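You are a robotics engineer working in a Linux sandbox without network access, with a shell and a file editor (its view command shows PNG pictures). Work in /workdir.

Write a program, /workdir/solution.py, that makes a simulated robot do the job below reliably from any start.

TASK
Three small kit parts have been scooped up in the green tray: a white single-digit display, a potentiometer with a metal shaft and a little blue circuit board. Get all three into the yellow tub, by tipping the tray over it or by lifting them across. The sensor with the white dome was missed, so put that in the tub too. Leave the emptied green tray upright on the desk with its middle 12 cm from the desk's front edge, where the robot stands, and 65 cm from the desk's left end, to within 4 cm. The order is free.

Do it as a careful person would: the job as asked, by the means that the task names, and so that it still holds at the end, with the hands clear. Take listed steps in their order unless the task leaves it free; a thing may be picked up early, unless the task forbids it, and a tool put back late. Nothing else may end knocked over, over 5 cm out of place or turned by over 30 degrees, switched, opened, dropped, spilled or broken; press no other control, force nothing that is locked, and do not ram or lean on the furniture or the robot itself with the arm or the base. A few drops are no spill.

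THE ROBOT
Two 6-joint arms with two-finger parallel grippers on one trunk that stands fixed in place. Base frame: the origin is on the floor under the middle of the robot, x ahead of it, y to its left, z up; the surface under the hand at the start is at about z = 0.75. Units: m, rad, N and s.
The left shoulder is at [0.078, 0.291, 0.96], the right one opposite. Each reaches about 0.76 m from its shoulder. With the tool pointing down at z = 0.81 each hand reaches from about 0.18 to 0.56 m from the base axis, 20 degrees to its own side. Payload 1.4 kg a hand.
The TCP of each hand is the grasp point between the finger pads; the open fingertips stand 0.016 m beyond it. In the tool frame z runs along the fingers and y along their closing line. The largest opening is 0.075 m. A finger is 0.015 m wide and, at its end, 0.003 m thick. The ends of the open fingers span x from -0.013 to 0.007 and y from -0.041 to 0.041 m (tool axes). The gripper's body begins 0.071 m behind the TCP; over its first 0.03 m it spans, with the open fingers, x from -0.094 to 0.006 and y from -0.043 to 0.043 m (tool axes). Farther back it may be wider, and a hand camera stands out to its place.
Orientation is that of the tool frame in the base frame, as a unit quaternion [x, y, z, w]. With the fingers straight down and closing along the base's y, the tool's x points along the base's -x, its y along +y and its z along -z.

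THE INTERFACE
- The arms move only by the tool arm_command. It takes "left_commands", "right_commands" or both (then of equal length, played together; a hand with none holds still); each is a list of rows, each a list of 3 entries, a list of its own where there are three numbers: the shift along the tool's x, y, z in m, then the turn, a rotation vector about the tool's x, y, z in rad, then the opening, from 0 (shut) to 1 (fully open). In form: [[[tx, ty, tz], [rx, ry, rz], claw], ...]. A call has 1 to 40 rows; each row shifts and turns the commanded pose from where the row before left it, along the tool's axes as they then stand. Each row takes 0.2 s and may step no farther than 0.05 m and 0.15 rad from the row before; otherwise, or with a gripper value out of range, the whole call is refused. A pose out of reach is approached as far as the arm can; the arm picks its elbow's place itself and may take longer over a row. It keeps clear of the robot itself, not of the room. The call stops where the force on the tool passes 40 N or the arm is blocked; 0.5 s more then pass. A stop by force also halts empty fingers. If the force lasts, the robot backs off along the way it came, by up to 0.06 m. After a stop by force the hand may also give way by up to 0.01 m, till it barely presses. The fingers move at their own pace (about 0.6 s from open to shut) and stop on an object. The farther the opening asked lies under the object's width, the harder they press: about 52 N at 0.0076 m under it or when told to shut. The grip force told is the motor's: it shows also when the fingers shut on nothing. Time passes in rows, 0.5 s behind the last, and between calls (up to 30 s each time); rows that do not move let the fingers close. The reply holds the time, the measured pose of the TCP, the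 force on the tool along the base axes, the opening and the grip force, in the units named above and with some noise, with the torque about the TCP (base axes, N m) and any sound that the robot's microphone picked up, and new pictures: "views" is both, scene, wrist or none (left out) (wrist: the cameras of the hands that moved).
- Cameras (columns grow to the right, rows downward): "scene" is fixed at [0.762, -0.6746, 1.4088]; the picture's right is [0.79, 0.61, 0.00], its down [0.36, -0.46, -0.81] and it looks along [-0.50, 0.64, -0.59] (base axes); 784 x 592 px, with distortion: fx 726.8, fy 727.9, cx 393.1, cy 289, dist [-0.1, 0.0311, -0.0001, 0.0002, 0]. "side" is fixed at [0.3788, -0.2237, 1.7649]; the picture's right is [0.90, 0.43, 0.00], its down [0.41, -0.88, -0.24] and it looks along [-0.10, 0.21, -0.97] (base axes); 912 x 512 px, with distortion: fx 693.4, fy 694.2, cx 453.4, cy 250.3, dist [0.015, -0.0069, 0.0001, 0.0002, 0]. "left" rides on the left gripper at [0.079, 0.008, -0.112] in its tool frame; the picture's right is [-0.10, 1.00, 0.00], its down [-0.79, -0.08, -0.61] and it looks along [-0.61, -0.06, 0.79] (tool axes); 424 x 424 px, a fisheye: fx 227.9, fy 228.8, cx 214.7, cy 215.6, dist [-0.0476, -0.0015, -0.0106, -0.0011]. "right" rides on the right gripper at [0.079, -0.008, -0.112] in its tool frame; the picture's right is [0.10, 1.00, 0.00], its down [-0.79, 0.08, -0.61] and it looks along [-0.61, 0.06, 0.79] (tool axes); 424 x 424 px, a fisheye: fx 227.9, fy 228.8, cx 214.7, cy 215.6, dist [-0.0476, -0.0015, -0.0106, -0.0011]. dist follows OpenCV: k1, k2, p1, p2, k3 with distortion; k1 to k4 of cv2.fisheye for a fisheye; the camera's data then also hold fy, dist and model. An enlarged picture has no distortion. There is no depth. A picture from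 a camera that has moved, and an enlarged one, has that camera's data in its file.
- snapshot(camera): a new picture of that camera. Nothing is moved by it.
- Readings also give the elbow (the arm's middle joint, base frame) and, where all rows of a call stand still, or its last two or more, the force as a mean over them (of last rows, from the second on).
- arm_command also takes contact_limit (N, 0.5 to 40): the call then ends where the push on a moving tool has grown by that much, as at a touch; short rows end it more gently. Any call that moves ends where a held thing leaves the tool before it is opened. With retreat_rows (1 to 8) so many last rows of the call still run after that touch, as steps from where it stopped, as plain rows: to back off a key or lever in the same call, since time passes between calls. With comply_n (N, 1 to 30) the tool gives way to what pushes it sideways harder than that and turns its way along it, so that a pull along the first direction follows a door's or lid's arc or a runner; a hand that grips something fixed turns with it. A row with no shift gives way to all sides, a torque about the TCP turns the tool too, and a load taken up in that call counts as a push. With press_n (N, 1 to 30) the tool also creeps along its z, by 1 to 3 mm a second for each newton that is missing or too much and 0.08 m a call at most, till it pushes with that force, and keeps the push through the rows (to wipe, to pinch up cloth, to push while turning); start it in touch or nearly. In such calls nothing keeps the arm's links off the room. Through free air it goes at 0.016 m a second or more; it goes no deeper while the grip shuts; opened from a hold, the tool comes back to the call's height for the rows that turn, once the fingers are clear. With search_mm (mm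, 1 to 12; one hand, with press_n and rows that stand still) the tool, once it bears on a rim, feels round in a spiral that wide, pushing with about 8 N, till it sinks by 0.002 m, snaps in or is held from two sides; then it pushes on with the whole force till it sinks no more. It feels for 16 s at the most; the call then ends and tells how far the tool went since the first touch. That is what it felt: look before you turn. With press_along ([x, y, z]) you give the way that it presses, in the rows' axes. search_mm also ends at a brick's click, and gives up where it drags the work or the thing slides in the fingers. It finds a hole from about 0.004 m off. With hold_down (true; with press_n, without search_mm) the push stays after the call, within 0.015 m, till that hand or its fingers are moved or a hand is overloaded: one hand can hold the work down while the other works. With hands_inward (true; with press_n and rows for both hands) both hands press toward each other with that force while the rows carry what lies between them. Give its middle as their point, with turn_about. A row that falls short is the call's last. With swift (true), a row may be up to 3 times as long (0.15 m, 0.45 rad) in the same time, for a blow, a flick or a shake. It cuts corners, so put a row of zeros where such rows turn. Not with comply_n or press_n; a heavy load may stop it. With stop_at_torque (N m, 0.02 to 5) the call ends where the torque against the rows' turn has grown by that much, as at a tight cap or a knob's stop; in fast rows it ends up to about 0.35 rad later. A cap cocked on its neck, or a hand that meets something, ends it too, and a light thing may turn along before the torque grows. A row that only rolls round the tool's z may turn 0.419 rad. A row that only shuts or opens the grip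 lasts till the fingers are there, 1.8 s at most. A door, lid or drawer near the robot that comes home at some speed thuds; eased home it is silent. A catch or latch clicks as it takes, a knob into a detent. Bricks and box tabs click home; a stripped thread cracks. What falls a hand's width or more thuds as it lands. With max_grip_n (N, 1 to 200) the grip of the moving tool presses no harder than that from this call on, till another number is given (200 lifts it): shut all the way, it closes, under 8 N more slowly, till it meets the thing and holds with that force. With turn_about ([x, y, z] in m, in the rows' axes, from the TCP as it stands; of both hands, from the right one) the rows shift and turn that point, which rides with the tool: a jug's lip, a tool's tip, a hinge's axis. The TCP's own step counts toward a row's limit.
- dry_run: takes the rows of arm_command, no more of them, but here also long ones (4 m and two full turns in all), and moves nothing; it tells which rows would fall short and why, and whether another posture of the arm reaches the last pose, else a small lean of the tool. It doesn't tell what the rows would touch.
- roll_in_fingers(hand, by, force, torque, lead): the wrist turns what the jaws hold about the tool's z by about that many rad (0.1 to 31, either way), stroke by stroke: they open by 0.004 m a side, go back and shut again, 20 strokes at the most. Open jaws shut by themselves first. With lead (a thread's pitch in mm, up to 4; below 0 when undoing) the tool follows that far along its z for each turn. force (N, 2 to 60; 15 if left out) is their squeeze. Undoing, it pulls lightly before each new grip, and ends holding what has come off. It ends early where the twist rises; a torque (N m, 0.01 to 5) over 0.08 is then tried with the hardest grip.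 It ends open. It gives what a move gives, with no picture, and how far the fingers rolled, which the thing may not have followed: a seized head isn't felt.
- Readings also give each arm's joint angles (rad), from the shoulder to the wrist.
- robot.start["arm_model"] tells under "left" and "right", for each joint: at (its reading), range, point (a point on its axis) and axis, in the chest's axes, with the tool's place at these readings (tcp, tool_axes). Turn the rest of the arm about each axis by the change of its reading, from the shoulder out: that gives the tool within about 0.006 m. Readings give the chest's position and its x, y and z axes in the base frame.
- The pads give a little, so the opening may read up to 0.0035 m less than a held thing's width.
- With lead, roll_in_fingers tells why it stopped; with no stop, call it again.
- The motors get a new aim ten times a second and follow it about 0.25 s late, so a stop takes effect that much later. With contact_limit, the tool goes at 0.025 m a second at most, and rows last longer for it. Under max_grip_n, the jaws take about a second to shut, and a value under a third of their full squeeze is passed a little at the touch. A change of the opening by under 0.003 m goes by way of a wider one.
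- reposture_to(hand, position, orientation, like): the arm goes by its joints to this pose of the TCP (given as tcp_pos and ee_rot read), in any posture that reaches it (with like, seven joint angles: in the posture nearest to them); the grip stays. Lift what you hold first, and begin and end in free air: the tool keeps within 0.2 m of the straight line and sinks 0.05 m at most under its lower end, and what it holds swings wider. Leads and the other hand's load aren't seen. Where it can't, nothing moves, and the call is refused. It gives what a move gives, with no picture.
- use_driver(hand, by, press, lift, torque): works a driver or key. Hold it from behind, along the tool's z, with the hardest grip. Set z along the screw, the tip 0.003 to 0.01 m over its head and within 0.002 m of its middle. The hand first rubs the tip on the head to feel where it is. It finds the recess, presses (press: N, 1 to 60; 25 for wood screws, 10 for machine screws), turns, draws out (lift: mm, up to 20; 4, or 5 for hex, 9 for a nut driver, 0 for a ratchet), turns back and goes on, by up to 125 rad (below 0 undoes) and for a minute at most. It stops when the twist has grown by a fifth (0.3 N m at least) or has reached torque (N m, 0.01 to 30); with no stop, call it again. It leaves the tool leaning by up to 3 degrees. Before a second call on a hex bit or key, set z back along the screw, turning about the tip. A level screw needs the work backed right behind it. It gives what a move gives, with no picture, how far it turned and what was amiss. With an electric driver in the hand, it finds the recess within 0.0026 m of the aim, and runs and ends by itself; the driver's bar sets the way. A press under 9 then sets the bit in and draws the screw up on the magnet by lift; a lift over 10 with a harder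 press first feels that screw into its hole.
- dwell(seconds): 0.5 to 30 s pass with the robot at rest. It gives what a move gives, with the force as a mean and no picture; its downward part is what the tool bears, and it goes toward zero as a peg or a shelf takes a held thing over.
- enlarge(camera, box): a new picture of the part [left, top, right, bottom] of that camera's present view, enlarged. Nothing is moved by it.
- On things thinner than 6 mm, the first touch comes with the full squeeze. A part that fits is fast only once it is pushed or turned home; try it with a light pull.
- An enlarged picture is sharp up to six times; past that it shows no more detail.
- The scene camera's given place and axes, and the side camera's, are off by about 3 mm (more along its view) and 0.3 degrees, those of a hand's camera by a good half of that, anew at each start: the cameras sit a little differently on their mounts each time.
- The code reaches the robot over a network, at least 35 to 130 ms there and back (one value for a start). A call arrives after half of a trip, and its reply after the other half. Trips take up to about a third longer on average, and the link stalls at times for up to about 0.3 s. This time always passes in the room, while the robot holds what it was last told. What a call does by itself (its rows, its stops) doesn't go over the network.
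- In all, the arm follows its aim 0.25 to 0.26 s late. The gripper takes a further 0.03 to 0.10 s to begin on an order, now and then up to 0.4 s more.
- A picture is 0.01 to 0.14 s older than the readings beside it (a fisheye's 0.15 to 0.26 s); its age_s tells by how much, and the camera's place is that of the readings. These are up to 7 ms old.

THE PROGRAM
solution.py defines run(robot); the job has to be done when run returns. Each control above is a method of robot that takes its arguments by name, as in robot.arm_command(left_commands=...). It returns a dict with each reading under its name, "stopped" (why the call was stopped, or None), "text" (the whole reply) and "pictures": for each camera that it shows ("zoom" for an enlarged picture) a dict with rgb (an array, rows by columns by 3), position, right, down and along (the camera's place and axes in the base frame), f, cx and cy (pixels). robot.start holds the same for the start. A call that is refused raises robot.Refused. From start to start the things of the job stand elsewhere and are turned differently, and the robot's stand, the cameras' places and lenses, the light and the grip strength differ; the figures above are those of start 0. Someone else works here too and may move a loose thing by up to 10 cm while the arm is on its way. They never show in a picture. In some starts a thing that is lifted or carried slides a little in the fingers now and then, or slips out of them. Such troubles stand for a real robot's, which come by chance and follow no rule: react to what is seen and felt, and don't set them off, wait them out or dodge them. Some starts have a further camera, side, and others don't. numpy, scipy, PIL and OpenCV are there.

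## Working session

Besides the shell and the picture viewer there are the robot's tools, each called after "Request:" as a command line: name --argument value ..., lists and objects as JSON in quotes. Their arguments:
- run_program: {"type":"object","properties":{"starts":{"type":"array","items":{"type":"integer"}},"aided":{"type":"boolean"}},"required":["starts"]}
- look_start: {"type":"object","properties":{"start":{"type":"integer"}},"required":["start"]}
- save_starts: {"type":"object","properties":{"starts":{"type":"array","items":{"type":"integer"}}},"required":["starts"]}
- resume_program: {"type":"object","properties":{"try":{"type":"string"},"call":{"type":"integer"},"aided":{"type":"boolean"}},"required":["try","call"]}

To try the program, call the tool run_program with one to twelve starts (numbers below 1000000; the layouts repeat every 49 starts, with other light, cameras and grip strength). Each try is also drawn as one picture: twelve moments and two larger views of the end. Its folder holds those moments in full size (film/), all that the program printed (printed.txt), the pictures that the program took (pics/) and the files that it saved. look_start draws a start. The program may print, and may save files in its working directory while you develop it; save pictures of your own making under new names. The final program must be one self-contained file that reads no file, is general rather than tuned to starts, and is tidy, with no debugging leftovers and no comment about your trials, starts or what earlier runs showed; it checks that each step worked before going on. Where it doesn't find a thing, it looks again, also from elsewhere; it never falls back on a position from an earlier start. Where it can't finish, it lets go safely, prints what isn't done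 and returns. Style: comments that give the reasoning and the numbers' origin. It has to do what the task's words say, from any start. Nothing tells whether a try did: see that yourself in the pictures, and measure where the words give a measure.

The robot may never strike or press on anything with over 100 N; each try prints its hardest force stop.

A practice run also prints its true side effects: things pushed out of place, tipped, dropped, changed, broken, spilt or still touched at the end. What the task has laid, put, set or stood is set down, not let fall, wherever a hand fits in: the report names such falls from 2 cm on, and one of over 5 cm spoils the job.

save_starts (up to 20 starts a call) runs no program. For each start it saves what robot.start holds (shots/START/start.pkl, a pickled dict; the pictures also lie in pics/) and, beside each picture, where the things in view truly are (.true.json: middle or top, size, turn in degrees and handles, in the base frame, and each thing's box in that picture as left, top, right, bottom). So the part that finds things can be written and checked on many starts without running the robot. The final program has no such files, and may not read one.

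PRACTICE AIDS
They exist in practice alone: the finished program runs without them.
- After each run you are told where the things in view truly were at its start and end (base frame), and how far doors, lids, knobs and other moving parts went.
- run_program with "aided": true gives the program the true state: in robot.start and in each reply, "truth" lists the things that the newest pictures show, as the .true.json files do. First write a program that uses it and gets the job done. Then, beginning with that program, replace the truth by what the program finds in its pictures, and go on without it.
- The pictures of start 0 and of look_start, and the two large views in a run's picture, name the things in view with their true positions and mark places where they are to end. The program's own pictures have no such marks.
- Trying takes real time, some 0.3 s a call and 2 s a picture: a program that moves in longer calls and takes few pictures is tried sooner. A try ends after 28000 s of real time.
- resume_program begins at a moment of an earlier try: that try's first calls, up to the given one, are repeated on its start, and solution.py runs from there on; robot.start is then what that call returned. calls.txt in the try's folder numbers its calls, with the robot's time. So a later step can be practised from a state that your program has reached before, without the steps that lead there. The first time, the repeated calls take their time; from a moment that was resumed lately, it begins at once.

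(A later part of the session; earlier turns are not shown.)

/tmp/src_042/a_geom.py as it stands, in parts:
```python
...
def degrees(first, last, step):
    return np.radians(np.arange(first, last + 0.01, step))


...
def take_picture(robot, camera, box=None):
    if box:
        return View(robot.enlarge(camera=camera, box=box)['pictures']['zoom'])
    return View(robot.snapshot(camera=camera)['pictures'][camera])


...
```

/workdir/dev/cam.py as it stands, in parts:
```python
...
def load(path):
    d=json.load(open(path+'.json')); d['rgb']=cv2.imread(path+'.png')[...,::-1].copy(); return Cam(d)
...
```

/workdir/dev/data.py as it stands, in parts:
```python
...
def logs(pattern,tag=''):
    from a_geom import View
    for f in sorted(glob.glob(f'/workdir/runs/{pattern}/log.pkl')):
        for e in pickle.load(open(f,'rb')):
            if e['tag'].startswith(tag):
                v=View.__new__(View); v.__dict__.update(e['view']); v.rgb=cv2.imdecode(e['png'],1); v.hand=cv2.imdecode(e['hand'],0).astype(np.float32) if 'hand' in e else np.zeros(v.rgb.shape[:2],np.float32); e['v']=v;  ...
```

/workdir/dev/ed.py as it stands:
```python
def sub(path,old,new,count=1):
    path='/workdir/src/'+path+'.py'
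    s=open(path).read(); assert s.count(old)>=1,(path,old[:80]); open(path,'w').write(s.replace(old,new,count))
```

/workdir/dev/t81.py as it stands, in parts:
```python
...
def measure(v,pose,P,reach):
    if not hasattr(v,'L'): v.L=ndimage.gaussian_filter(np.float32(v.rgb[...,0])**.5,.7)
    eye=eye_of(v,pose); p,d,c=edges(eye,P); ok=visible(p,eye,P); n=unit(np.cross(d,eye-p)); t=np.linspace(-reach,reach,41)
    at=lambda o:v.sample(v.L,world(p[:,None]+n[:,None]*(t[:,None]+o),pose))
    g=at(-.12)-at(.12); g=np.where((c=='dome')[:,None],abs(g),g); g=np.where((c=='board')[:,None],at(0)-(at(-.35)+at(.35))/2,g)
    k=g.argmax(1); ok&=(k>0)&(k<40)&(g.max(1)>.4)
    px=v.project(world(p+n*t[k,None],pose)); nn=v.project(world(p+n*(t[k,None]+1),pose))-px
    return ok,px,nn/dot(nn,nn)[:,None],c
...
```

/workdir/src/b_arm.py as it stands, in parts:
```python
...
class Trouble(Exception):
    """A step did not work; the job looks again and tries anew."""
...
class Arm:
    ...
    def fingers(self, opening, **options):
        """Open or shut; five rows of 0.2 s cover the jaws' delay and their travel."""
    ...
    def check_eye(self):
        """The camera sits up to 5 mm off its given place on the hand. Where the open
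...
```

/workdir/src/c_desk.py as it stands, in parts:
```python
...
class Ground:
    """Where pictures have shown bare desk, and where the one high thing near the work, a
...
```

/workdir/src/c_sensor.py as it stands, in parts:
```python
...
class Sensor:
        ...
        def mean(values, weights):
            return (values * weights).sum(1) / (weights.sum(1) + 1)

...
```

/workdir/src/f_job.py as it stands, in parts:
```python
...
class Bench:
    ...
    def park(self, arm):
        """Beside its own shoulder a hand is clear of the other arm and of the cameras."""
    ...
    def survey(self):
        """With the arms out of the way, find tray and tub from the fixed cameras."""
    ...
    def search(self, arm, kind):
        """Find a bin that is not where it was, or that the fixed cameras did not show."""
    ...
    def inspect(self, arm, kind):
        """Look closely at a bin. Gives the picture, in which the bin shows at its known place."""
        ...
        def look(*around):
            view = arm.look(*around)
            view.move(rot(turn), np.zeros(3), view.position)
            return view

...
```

View /tmp/a.png

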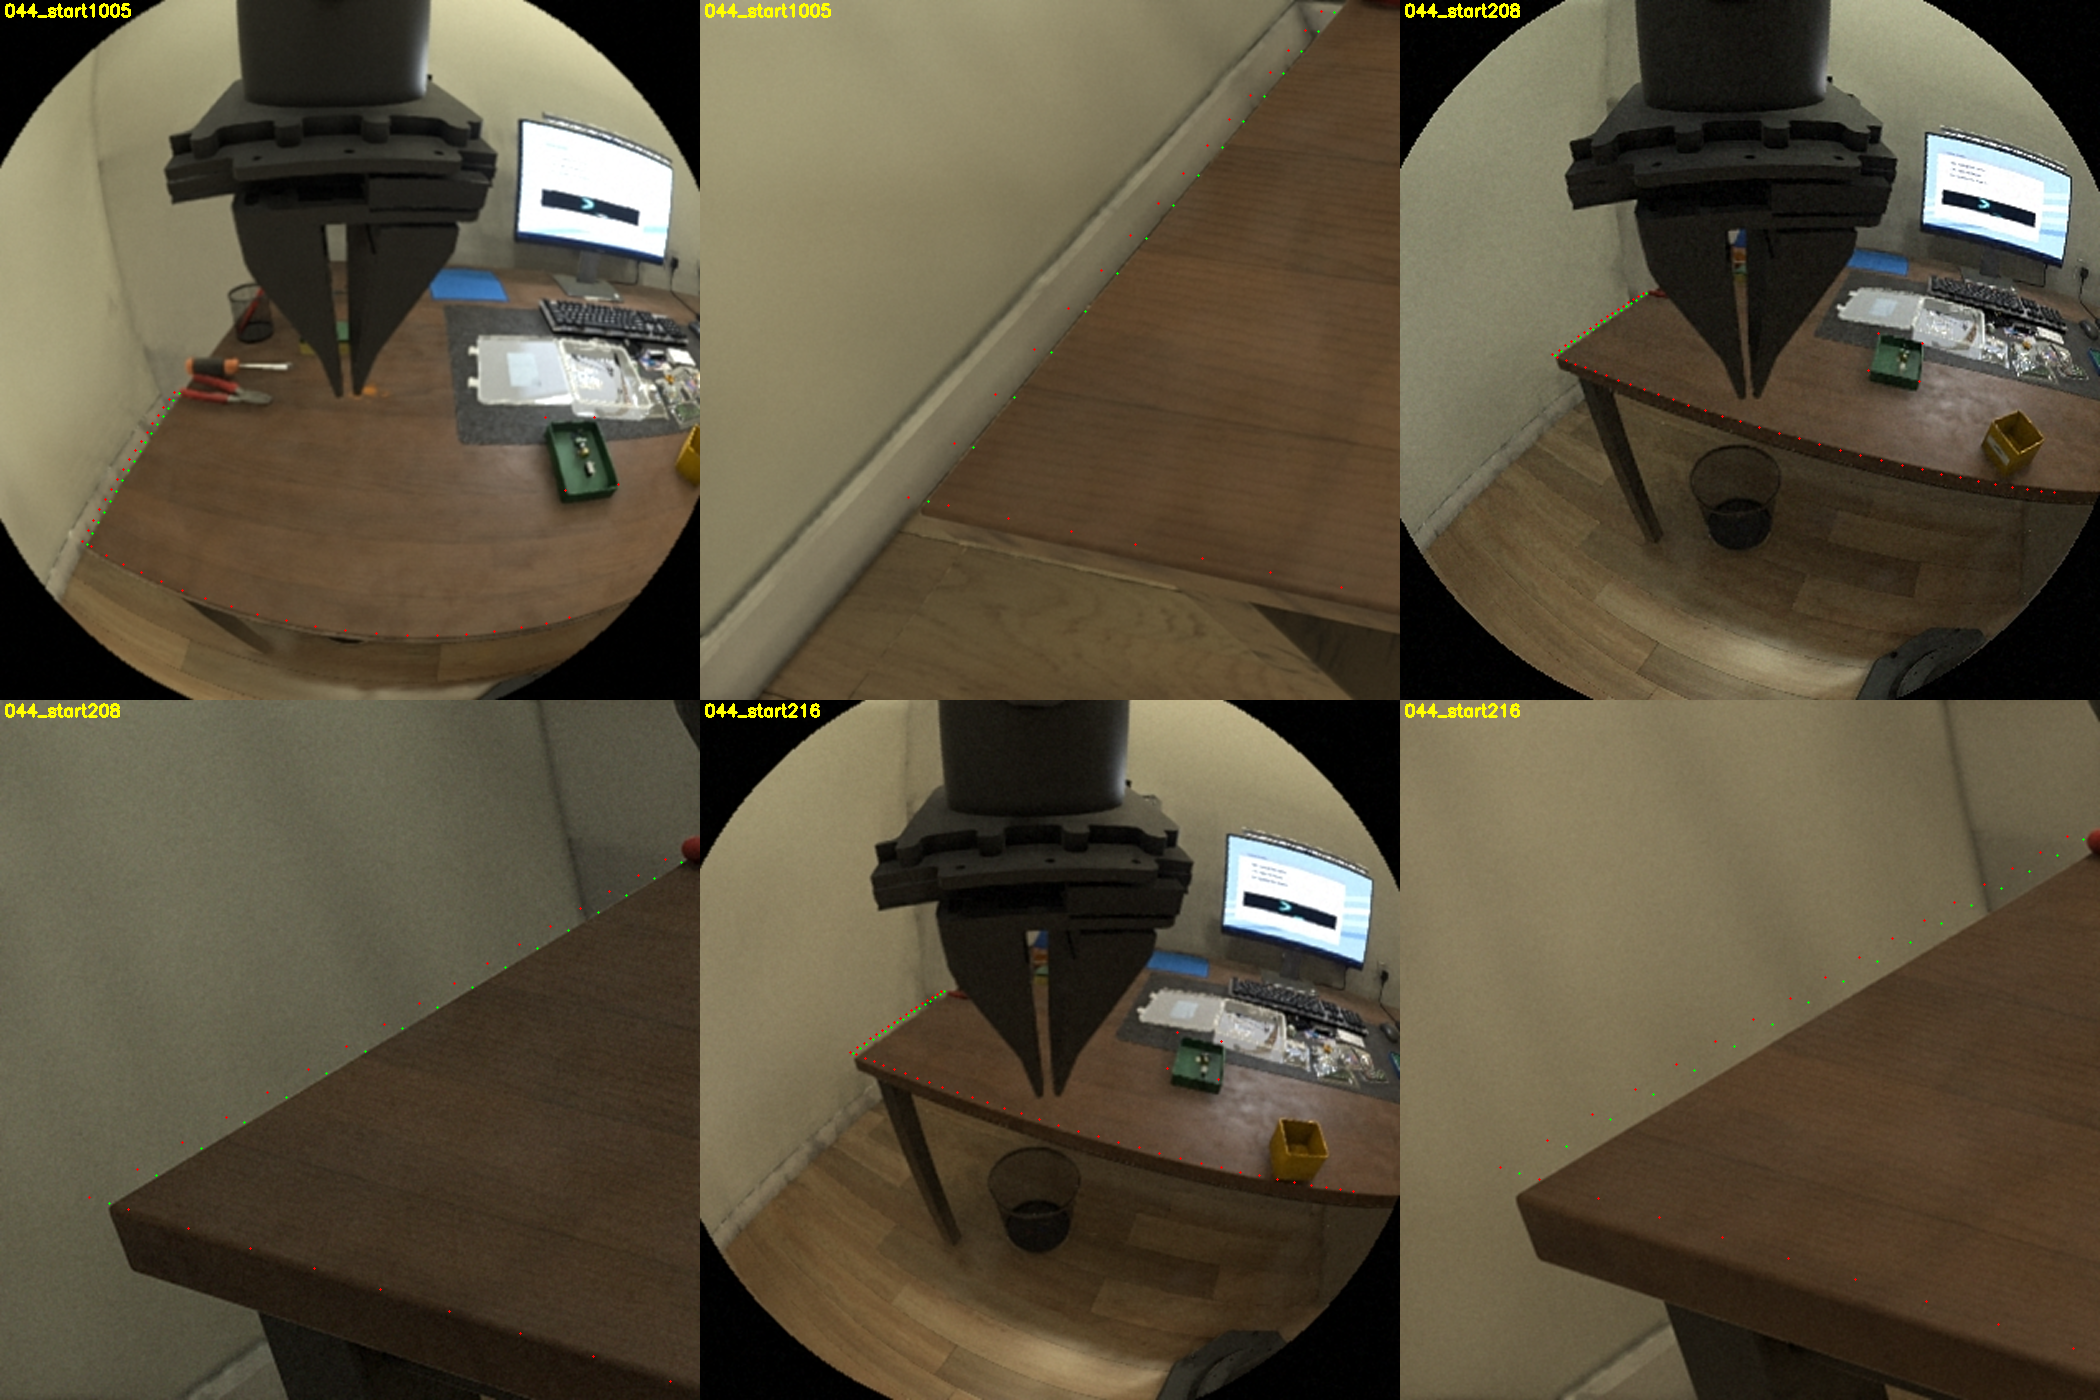

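```bash
cd /workdir/dev; cat > t92.py <<'E'
from t13 import *
import glob
rows=[]
for d in sorted(glob.glob('/workdir/runs/04[34]*')+glob.glob('/workdir/runs/035*')):
    run=d.split('/')[-1]; calls=pickle.load(open(d+'/calls.pkl','rb')); by={n:(name,kw,r) for n,name,kw,r in calls}
    for e in logs(run,'inspect'):
        name,kw,r=by[e['n']]
        if name!='enlarge': continue
        side=kw['camera']; r=by[e['n']-1][2]
        p=np.array(r[side+'_tcp_pos']); R=Rotation.from_quat(r[side+'_ee_rot']).as_matrix(); cam=p+R@[.079,.008 if side=='left' else -.008,-.112]
        base=np.array([.06,.3 if side=='left' else -.3,0])
        rows.append((run+side,np.linalg.norm((cam-base)[:2]),(e['v'].position-cam)[2]*1000,np.degrees(np.arccos(-R[2,2]))))
names=sorted({r[0] for r in rows}); sl=[]
for n in names:
    a=np.array([r[1:] for r in rows if r[0]==n])
    if np.ptp(a[:,0])>.08:
        k=np.polyfit(a[:,0],a[:,1],1); sl.append(k[0]); print(n,len(a),'span %.2f-%.2f'%(a[:,0].min(),a[:,0].max()),'slope %.0f'%k[0],'at .4: %.1f'%np.polyval(k,.4),'res %.1f'%np.std(a[:,1]-np.polyval(k,a[:,0])),'tilt',a[:,2].min().round(),a[:,2].max().round())
print(np.mean(sl),np.median(sl),np.std(sl))
a=np.array([r[1:] for r in rows]); print(np.polyfit(a[:,0],a[:,1],1))
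E
python t92.py; cd ../runs; for d in 044*; do grep "inspect left" $d/notes.txt | head -2 | cut -c1-150; done
```

```text
035_start104right 13 span 0.12-0.34 slope 4 at .4: -0.8 res 0.4 tilt 0.0 22.0
035_start112right 13 span 0.16-0.37 slope 7 at .4: -0.4 res 1.0 tilt 0.0 22.0
035_start988left 11 span 0.30-0.38 slope -3 at .4: -1.8 res 0.9 tilt 1.0 6.0
044_start1005left 11 span 0.30-0.42 slope -9 at .4: -2.0 res 0.5 tilt 1.0 22.0
044_start205left 11 span 0.27-0.38 slope -25 at .4: 1.5 res 0.9 tilt 0.0 5.0
044_start208left 11 span 0.38-0.49 slope 39 at .4: 1.0 res 0.3 tilt 6.0 39.0
044_start208right 3 span 0.37-0.47 slope -17 at .4: 1.3 res 0.2 tilt 6.0 33.0
044_start209left 11 span 0.27-0.39 slope -10 at .4: 0.3 res 0.2 tilt 0.0 12.0
044_start212right 13 span 0.17-0.32 slope -1 at .4: -7.9 res 0.3 tilt 1.0 3.0
044_start213left 11 span 0.24-0.40 slope -10 at .4: -1.3 res 0.2 tilt 1.0 13.0
044_start214right 12 span 0.16-0.34 slope -8 at .4: 0.2 res 0.6 tilt 0.0 2.0
044_start216left 11 span 0.37-0.49 slope 19 at .4: 1.1 res 0.4 tilt 4.0 38.0
044_start222left 11 span 0.31-0.45 slope -48 at .4: -1.3 res 1.5 tilt 1.0 32.0
044_start227left 11 span 0.37-0.47 slope -28 at .4: 3.2 res 0.5 tilt 3.0 36.0
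-6.529482217308227 -8.478728881978029 20.2205655414426
[ 5.0874 -2.5144]
 17.8 #11 inspect left green tray [-3.9  0.1] 0.1 [-0.2 -0.   0.  -0.2 -0.5 -0.3] [-2.  2. -1.]
 25.3 #16 inspect left yellow tub [-2.7  0.6] -0.2 [-0.1 -0.1  0.  -0.6 -0.4 -0.5] [-4.  2. -2.]
 18.7 #11 inspect left green tray [2.8 1.5] -0.1 [-0.7  0.9  0.4  3.7 -0.3 -3.3] [18.  2.  1.]
 25.6 #16 inspect left yellow tub [3.9 0.8] -0.5 [-0.6  0.6  0.5  3.8  0.4 -3.5] [18.  1. -1.]
 20.8 #11 inspect left green tray [ 3.2 -2.3] -0.1 [ 0.1  0.  -0.   0.5  0.9  0.9] [ 5. -4.  2.]
 27.6 #16 inspect left yellow tub [ 4.3 -1.6] -0.2 [ 0.  -0.1  0.1 -0.2  1.   1. ] [ 2. -4. -1.]
 18.6 #11 inspect left green tray [ 3.8 -1.4] -0.2 [-0.3  0.2  0.  -0.  -1.3 -0.6] [ 6.  1. -1.]
 25.7 #16 inspect left yellow tub [ 3.8 -1.1] 0.0 [-0.2  0.2  0.  -0.1 -1.1 -0.8] [ 5.  2. -1.]
 20.0 #11 inspect left green tray [-2.2 -5.3] -0.6 [0.4 0.3 0.1 0.2 1.7 2.4] [-0. -8. -1.]
 26.5 #16 inspect left yellow tub [-1.  -4.3] -0.1 [ 0.6  0.   0.2 -0.1  2.3  2.8] [-2. -7. -4.]
 19.1 #11 inspect left green tray [-3.2  1. ] -0.1 [-0.5  0.2  0.1  0.7 -2.3 -0.6] [ 2.  4. -1.]
 25.9 #16 inspect left yellow tub [-2.3  2.1] -0.0 [-0.4  0.2  0.1  0.6 -2.  -0.7] [ 1.  4. -1.]
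 20.5 #11 inspect left green tray [0.3 5.8] 0.1 [ 0.3  0.   0.  -0.9  0.3 -1.1] [-4.  2. -2.]
 27.5 #16 inspect left yellow tub [0.8 7.4] 0.3 [ 0.4 -0.3  0.2 -1.7  0.5 -0.8] [-7.  3. -7.]
 20.3 #11 inspect left green tray [-6.9 -3.1] 0.2 [-0.  -0.   0.1  0.5 -0.6  1.9] [-3.  1. -0.]
 26.9 #16 inspect left yellow tub [-5.9 -2.4] -0.9 [-0.5 -0.   0.1 -0.2 -1.2  1.6] [-7. -2. -2.]
 19.0 #11 inspect left green tray [-6.6  8.4] 0.0 [-0.5  0.3  0.2  1.7  0.1 -0.2] [ 2.  4. -0.]
 26.5 #16 inspect left yellow tub [-4.8  9. ] -0.7 [-0.3  0.1  0.3  1.5  0.4 -0.4] [-1.  5. -2.]
 20.4 #11 inspect left green tray [ 5.2 -1.6] 0.3 [-0.4  0.5  0.1  2.5 -0.2  0. ] [16. -2.  2.]
 27.6 #16 inspect left yellow tub [ 6.7 -2. ] 0.2 [-0.7  0.5  0.2  1.9 -0.5 -0.2] [14. -5.  1.]
```

```bash
cd /workdir/dev; python - <<'E'
from ed import sub
sub('f_job',"""            goal = front.at(FROM_FRONT, end - FROM_LEFT)
""","""            goal = front.at(FROM_FRONT, end + HIDDEN_END - FROM_LEFT)
""")
sub('f_job',"""FROM_FRONT, FROM_LEFT, PARTS = 0.12, 0.65, 3
""","""FROM_FRONT, FROM_LEFT, PARTS = 0.12, 0.65, 3
# Seen at a slant, the desk's rounded end shows this much nearer than its true measure.
HIDDEN_END = 0.008
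""")
E
python - <<'E'
import glob,re,numpy as np
for f in sorted(glob.glob('/workdir/runs/*/notes.txt')):
    seen=set()
    for l in open(f):
        m=re.search(r'MOVED (.*?) \[(.*?)\] -> \[(.*?)\]',l)
        if not m: continue
        n=m.group(1); a,b=[np.array(m.group(k).split(),float) for k in(2,3)]
        if n not in seen and np.linalg.norm((a-b)[:2])>.015 and abs(a[2]-b[2])<.003 and n in('motion sensor','spent cell tub'): print(f[14:-10],l.strip()[:150])
        seen.add(n)
E
cd ../runs; for d in 044*; do grep -m1 -B3 "MOVED parts tray" $d/notes.txt | cut -c1-110 | tail -2; done; ls | wc -l; grep -il "someone\|slip\|slid " */printed.txt */calls.txt | head
```

```text
016_start11 63.0 #42    MOVED spent cell tub [0.439 0.088 0.752] -> [0.421 0.093 0.752] -104.0 None
016_start8 74.2 #45    MOVED spent cell tub [0.374 0.068 0.752] -> [0.337 0.072 0.752] 145.0 None
035_start988 276.0 #166    MOVED motion sensor [ 0.72  -0.007  0.764] -> [0.734 0.    0.764] -5.0 0
 73.3 #47    MOVED potentiometer [0.505 0.204 0.767] -> [0.394 0.184 0.77 ] -92.0 1
 73.3 #47    MOVED parts tray [0.491 0.209 0.768] -> [0.38  0.189 0.772] 0.0 1
 65.6 #43    MOVED potentiometer [0.456 0.155 0.762] -> [0.452 0.157 0.765] -90.0 0
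 65.6 #43    MOVED parts tray [0.442 0.161 0.763] -> [0.439 0.162 0.767] 0.0 0
 65.1 #42    MOVED potentiometer [ 0.644 -0.002  0.762] -> [ 0.64  -0.001  0.763] -136.0 1
 65.1 #42    MOVED parts tray [0.637 0.011 0.763] -> [0.634 0.012 0.764] -46.0 1
 65.0 #44    MOVED potentiometer [0.457 0.155 0.762] -> [0.454 0.156 0.768] -90.0 1
 65.0 #44    MOVED parts tray [0.443 0.16  0.763] -> [0.44  0.161 0.77 ] 1.0 1
105.8 #66    MOVED potentiometer [ 0.395 -0.179  0.767] -> [ 0.305 -0.112  0.767] -136.0 1
105.8 #66    MOVED parts tray [ 0.389 -0.165  0.768] -> [ 0.299 -0.098  0.768] -45.0 1
 67.6 #43    MOVED potentiometer [0.406 0.155 0.768] -> [0.303 0.137 0.769] -90.0 1
 67.6 #43    MOVED parts tray [0.392 0.16  0.769] -> [0.289 0.142 0.771] 0.0 1
108.7 #66    MOVED potentiometer [ 0.435 -0.214  0.771] -> [ 0.325 -0.16   0.77 ] -161.0 2
108.7 #66    MOVED parts tray [ 0.429 -0.198  0.772] -> [ 0.327 -0.143  0.772] -75.0 2
 67.6 #44    MOVED potentiometer [ 0.643 -0.002  0.767] -> [0.543 0.065 0.772] -136.0 1
 67.6 #44    MOVED parts tray [0.636 0.011 0.768] -> [0.537 0.078 0.773] -45.0 1
 71.5 #46    MOVED potentiometer [0.504 0.155 0.765] -> [0.391 0.142 0.767] -90.0 1
 71.5 #46    MOVED parts tray [0.49  0.16  0.767] -> [0.377 0.147 0.769] 0.0 1
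 68.0 #44    MOVED potentiometer [0.643 0.07  0.765] -> [0.552 0.126 0.767] -135.0 1
 68.0 #44    MOVED parts tray [0.637 0.084 0.766] -> [0.546 0.14  0.768] -45.0 1
111
```

```bash
cd /workdir/dev; python - <<'E'
from ed import sub
sub('f_job',"""        self.fixed, self.bins, self.ground = {}, {}, Ground()
""","""        self.fixed, self.bins, self.surveyed, self.ground = {}, {}, {}, Ground()
""")
sub('f_job',"""        if not arm.sightings:
            self.park(arm)
            arm.fingers(arm.FULL_OPENING)
            arm.check_eye()
            for kind in sorted((TRAY, TUB), key=lambda kind: kind not in self.bins):
                # Either bin will do, should the other be too far from this arm.
                with suppress(Trouble):
                    self.inspect(arm, kind)
                    self.ground.add(arm.look())
            if not arm.sightings:
                raise Trouble(f'the {arm.side} hand saw neither tray nor tub from close by')
        return arm
""","""        if arm.sightings:
            return arm
        self.survey()
        arm.fingers(arm.FULL_OPENING)
        arm.check_eye()
        views = []
        for kind in sorted((TRAY, TUB), key=lambda kind: kind not in self.bins):
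            # Either bin will do, should the other be too far from this arm.
            with suppress(Trouble):
                self.inspect(arm, kind)
                views.append(arm.look())
        # A bin that was moved a little meanwhile would have been put down to the arm's error.
        if not (self.survey() and arm.sightings):
            arm.error, arm.sightings = np.zeros(9), []
            raise Trouble(f'the {arm.side} hand could not take its bearings from tray and tub')
        for view in views:
            self.ground.add(view)
        return arm
""")
sub('f_job',"""        \"\"\"With the arms out of the way, find tray and tub from the fixed cameras.\"\"\"
""","""        \"\"\"With the arms out of the way, find tray and tub from the fixed cameras. Tells
        whether they stand as they did the last time.\"\"\"
""")
sub('f_job',"""        self.fixed = {name: take_picture(self.robot, name) for name in self.cameras}
        for kind in (TRAY, TUB):""","""        self.fixed = {name: take_picture(self.robot, name) for name in self.cameras}
        last, self.surveyed = self.surveyed, {}
        for kind in (TRAY, TUB):""")
sub('f_job',"""                        best, self.bins[kind] = share, Bin(kind, guess.middle + shift, guess.yaw + turn[2])
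                if best > 0.7:
                    break
""","""                        best, self.surveyed[kind] = share, Bin(kind, guess.middle + shift, guess.yaw + turn[2])
                if best > 0.7:
                    break
        self.bins.update(self.surveyed)
        return all(np.linalg.norm(found.middle - last.get(kind, found).middle) < 0.008
                   for kind, found in self.surveyed.items())
""")
sub('f_job',"""                if np.linalg.norm(goal - other) < 0.025:
                    self.goal""","""                if np.linalg.norm(goal - other) < 0.025:
                    if not self.survey():
                        raise Trouble('a bin was moved while the desk was measured from it')
                    self.goal""")
sub('f_job',"(self.find_goal, self.goal is None, 3)","(self.find_goal, self.goal is None, 5)")
E
cd ../runs; for d in 044*; do echo $d $(grep " count " $d/notes.txt | awk '{print $NF}'); done; sed -n 1,200p 044_start212/notes.txt | cut -c1-140 | grep -v "MOVED\|fingers" | sed -n 30,100p
```

```text
044_start1005 330 448 1207 1553
044_start205 259 385 700 1112
044_start208 321 1121 1085 1480
044_start209 213 228 737 1503
044_start212 192 795 598 1099
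044_start213 227 379 1026 1553
044_start214 636 935 650 1094
044_start216 171 777 861 1611
044_start222 316 397 935 1308
044_start227 215 788 881 1290
126.6 #75 inspect right green tray [-1.7 -4.3] 0.2 [-0.2  0.1 -0.1 -3.1 -0.1  2.3] [-14.  -9.   1.]
126.6 #75   parts [585, 224, 254]
138.3 #78   level share 0.62
138.3 #78 glance green tray (array([-0.9,  1.5]), np.float64(0.4)) [-1.7 -4.3] 0.2
142.4 #81 approach right 0.4   3.5 y  46 t  0 r -46 o 28.9 err [-0.3  0.2  0.1] bend 1.93
148.4 #84 == deliver
159.0 #87   level share 0.22
159.0 #87 glance yellow tub (array([-1. ,  1.7]), np.float64(-0.5)) [-1.3 -5.9] 0.1
163.9 #90 approach right 0.9   2.2 y -70 t  1 r -19 o 22.7 err [0.4 0.8 0.2] bend 2.27
172.0 #95 inspect right yellow tub [-2.6 -3.5] 0.6 [-0.2  0.1 -0.1 -3.1 -0.1  2.3] [-14.  -9.   1.]
172.0 #95 count 1 False 192
172.0 #95 == take_from_tray
176.6 #98 inspect right green tray [-0.8 -3.2] -0.1 [-0.2  0.2 -0.1 -3.2 -0.1  2.4] [-14.  -8.   1.]
176.6 #98   parts [593, 227]
189.2 #101   level share 0.46
189.2 #101 glance green tray (array([0.6, 0.1]), np.float64(0.1)) [-0.8 -3.2] -0.1
192.5 #103 approach right 1.0   3.9 y-100 t  0 r 157 o 35.2 err [0.9 0.1 0.4] bend 1.92
198.4 #106 == deliver
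209.1 #109   level share 0.18
209.1 #109 glance yellow tub None [-2.6 -3.5] 0.6
214.1 #112   rim share 0.62
214.1 #112   level share 0.62
214.1 #112 inspect right yellow tub [-2.8 -2.3] 0.5 [-0.2  0.2 -0.1 -3.2 -0.1  2.4] [-14.  -8.   1.]
221.4 #115   level share 0.1
221.4 #115 glance yellow tub None [-2.8 -2.3] 0.5
225.7 #117 approach right 1.3   2.2 y -49 t 11 r  -1 o 30.1 err [-1.  -0.5  0.6] bend 2.32
234.1 #122   rim share 0.68
234.1 #122   level share 0.65
234.1 #122 inspect right yellow tub [-2.7 -2.2] 0.4 [-0.2  0.2 -0.1 -3.2 -0.1  2.4] [-14.  -8.   1.]
234.1 #122 count 2 False 795
234.1 #122 == take_from_tray
238.6 #125 inspect right green tray [-1.2 -3.1] -0.5 [-0.2  0.3 -0.2 -3.2  0.1  2.3] [-15.  -7.   2.]
238.6 #125   parts [252]
245.7 #128   level share 0.69
245.7 #128 glance green tray (array([ 0.4, -0.3]), np.float64(0.2)) [-1.2 -3.1] -0.5
249.7 #131 approach right 0.8   4.0 y-180 t  0 r 170 o 38.8 err [-0.8  0.1  0.2] bend 1.71
255.8 #134 == deliver
262.0 #137   level share 0.4
262.0 #137 glance yellow tub (array([0.4, 0.3]), np.float64(-0.3)) [-2.7 -2.2] 0.4
265.8 #139 approach right 1.4   3.8 y -72 t 13 r -28 o 31.7 err [-0.1 -1.4 -0.3] bend 2.26
273.9 #144 inspect right yellow tub [-1.9 -1.8] 0.4 [-0.3  0.1 -0.2 -3.   0.3  2.3] [-15.  -5.   0.]
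273.9 #144 count 3 False 598
273.9 #144 == take_from_tray
278.0 #147 inspect right green tray [-0.9 -3. ] -0.5 [-0.3  0.1 -0.1 -3.1  0.3  2.3] [-15.  -6.   0.]
278.0 #147   parts []
278.0 #147 == take_sensor
283.4 #151 survey [-1.5 -5.8] -0.5 [-2.7 -5.8] -0.1
283.4 #152   fit_sensor [ 0.08   -0.725   0.7621] 0.37
283.4 #153   fit_sensor [ 0.347  -0.566   0.7621] 0.48
283.4 #154   fit_sensor [ 0.116  -0.764   0.7621] 0.23
283.4 #155   fit_sensor [ 0.377  -0.569   0.7621] 0.5
283.4 #156   fit_sensor [ 0.65   -0.578   0.7621] 0.2
307.9 #161   fit_sensor [ 0.395  -0.488   0.7621] 0.87
316.7 #164   fit_sensor [ 0.3958 -0.4869  0.7621] 0.87
316.7 #164   sharp ('0.55', array([ 0.1,  0. , -1.5]), np.float64(-0.5))
316.7 #164 sight 0.55 [ 0.395  -0.4888  0.7638] 101.0
323.5 #167   fit_sensor [ 0.395  -0.4888  0.7638] 0.8
323.5 #167   sharp ('0.50', array([ 4.2,  0.9, -2. ]), np.float64(-0.8))
323.5 #167 sight 0.5 [ 0.3953 -0.4897  0.7627] 100.0
328.8 #169 approach right 1.3   3.2 y  41 t 41 r  -0 o 38.2 err [1.  0.8 0.1] bend 2.02
329.9 #171   sharp ('0.50', array([ 0.7,  0.2, -0.1]), np.float64(-0.3))
329.9 #171   tracked ('0.50', array([ 0.1,  1.9, -0.6]), np.float64(-0.3))
339.1 #177 == deliver
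347.0 #180   level share 0.4
347.0 #180 glance yellow tub (array([1.1, 4.2]), np.float64(0.2)) [-2.7 -5.8] -0.1
355.7 #187 approach right 1.0   4.2 y -47 t 14 r  -1 o 33.3 err [0.6 0.7 0.4] bend 2.33
364.0 #192   level share 0.62
364.0 #192 inspect right yellow tub [-2.  -1.8] 0.5 [ 0.   0.3 -0.4 -3.   0.4  2.6] [-15.  -7.   0.]
364.0 #192 count 3 True 1099
369.4 #196 survey [-1.5 -5.7] -0.5 [-2.7 -5.8] -0.1
369.4 #196 END ('parts ', array([ 0.295, -0.102,  0.762])) ('spent ', array([ 0.208, -0.157,  0.752])) ('motion', array([ 0.209, -0.162,  0.
```

```bash
cd /workdir; ls; ls src dev runs | head -150; wc -l src/*; cat solution.py
```

```text
dev
pics
runs
shots
solution.py
src
start0
dev:
__pycache__
arm0.py
build.py
c_bins_old.py
c_sensor_old.py
cal.pkl
cam.py
data.py
ed.py
f_job_old.py
goal.py
kin.py
lst.py
mont.py
mv.py
notes.txt
oracle.py
p1.py
p2.py
proto.py
res.py
sens.py
sh.py
spy.py
stub_pinch.py
t1.py
t10.py
t11.py
t12.py
t13.py
t14.py
t15.py
t16.py
t17.py
t2.py
t20.py
t21.py
t22.py
t23.py
t24.py
t25.py
t26.py
t27.py
t28.py
t29.py
t3.py
t30.py
t31.py
t32.py
t33.py
t34.py
t35.py
t36.py
t4.py
t40.py
t41.py
t42.py
t43.py
t44.py
t45.py
t46.py
t47.py
t48.py
t5.py
t50.py
t51.py
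t52.py
t53.py
t54.py
t55.py
t56.py
t57.py
t58.py
t59.py
t6.py
t60.py
t61.py
t62.py
t63.py
t64.py
t65.py
t66.py
t67.py
t68.py
t69.py
t7.py
t70.py
t71.py
t72.py
t73.py
t74.py
t75.py
t76.py
t77.py
t78.py
t79.py
t8.py
t80.py
t81.py
t82.py
t83.py
t84.py
t85.py
t86.py
t87.py
t88.py
t89.py
t9.py
t90.py
t91.py
t92.py
watch.py
zm.py

runs:
004_start0
005_start0
005_start7
006_start0
007_start0
008_start14
008_start8
009_start0
009_start3
009_start5
010_start0
010_start6
010_start8
011_start0
011_start3
011_start6
012_start0
012_start8
013_start0
013_start8
014_start1
014_start11
014_start23
014_start7
014_start8
015_start23
016_start11
016_start23
016_start7
016_start8
017_start7
018_start7
019_start25
019_start26
      0 src/__pycache__
    287 src/a_geom.py
    366 src/b_arm.py
    127 src/c_bins.py
    219 src/c_desk.py
    209 src/c_sensor.py
    288 src/d_plan.py
    635 src/f_job.py
     11 src/head.txt
   2142 total
import sys; sys.path.insert(0,'/workdir/dev')
import watch
def run(robot): watch.run(robot,False,6)wc: src/__pycache__: Is a directory
```

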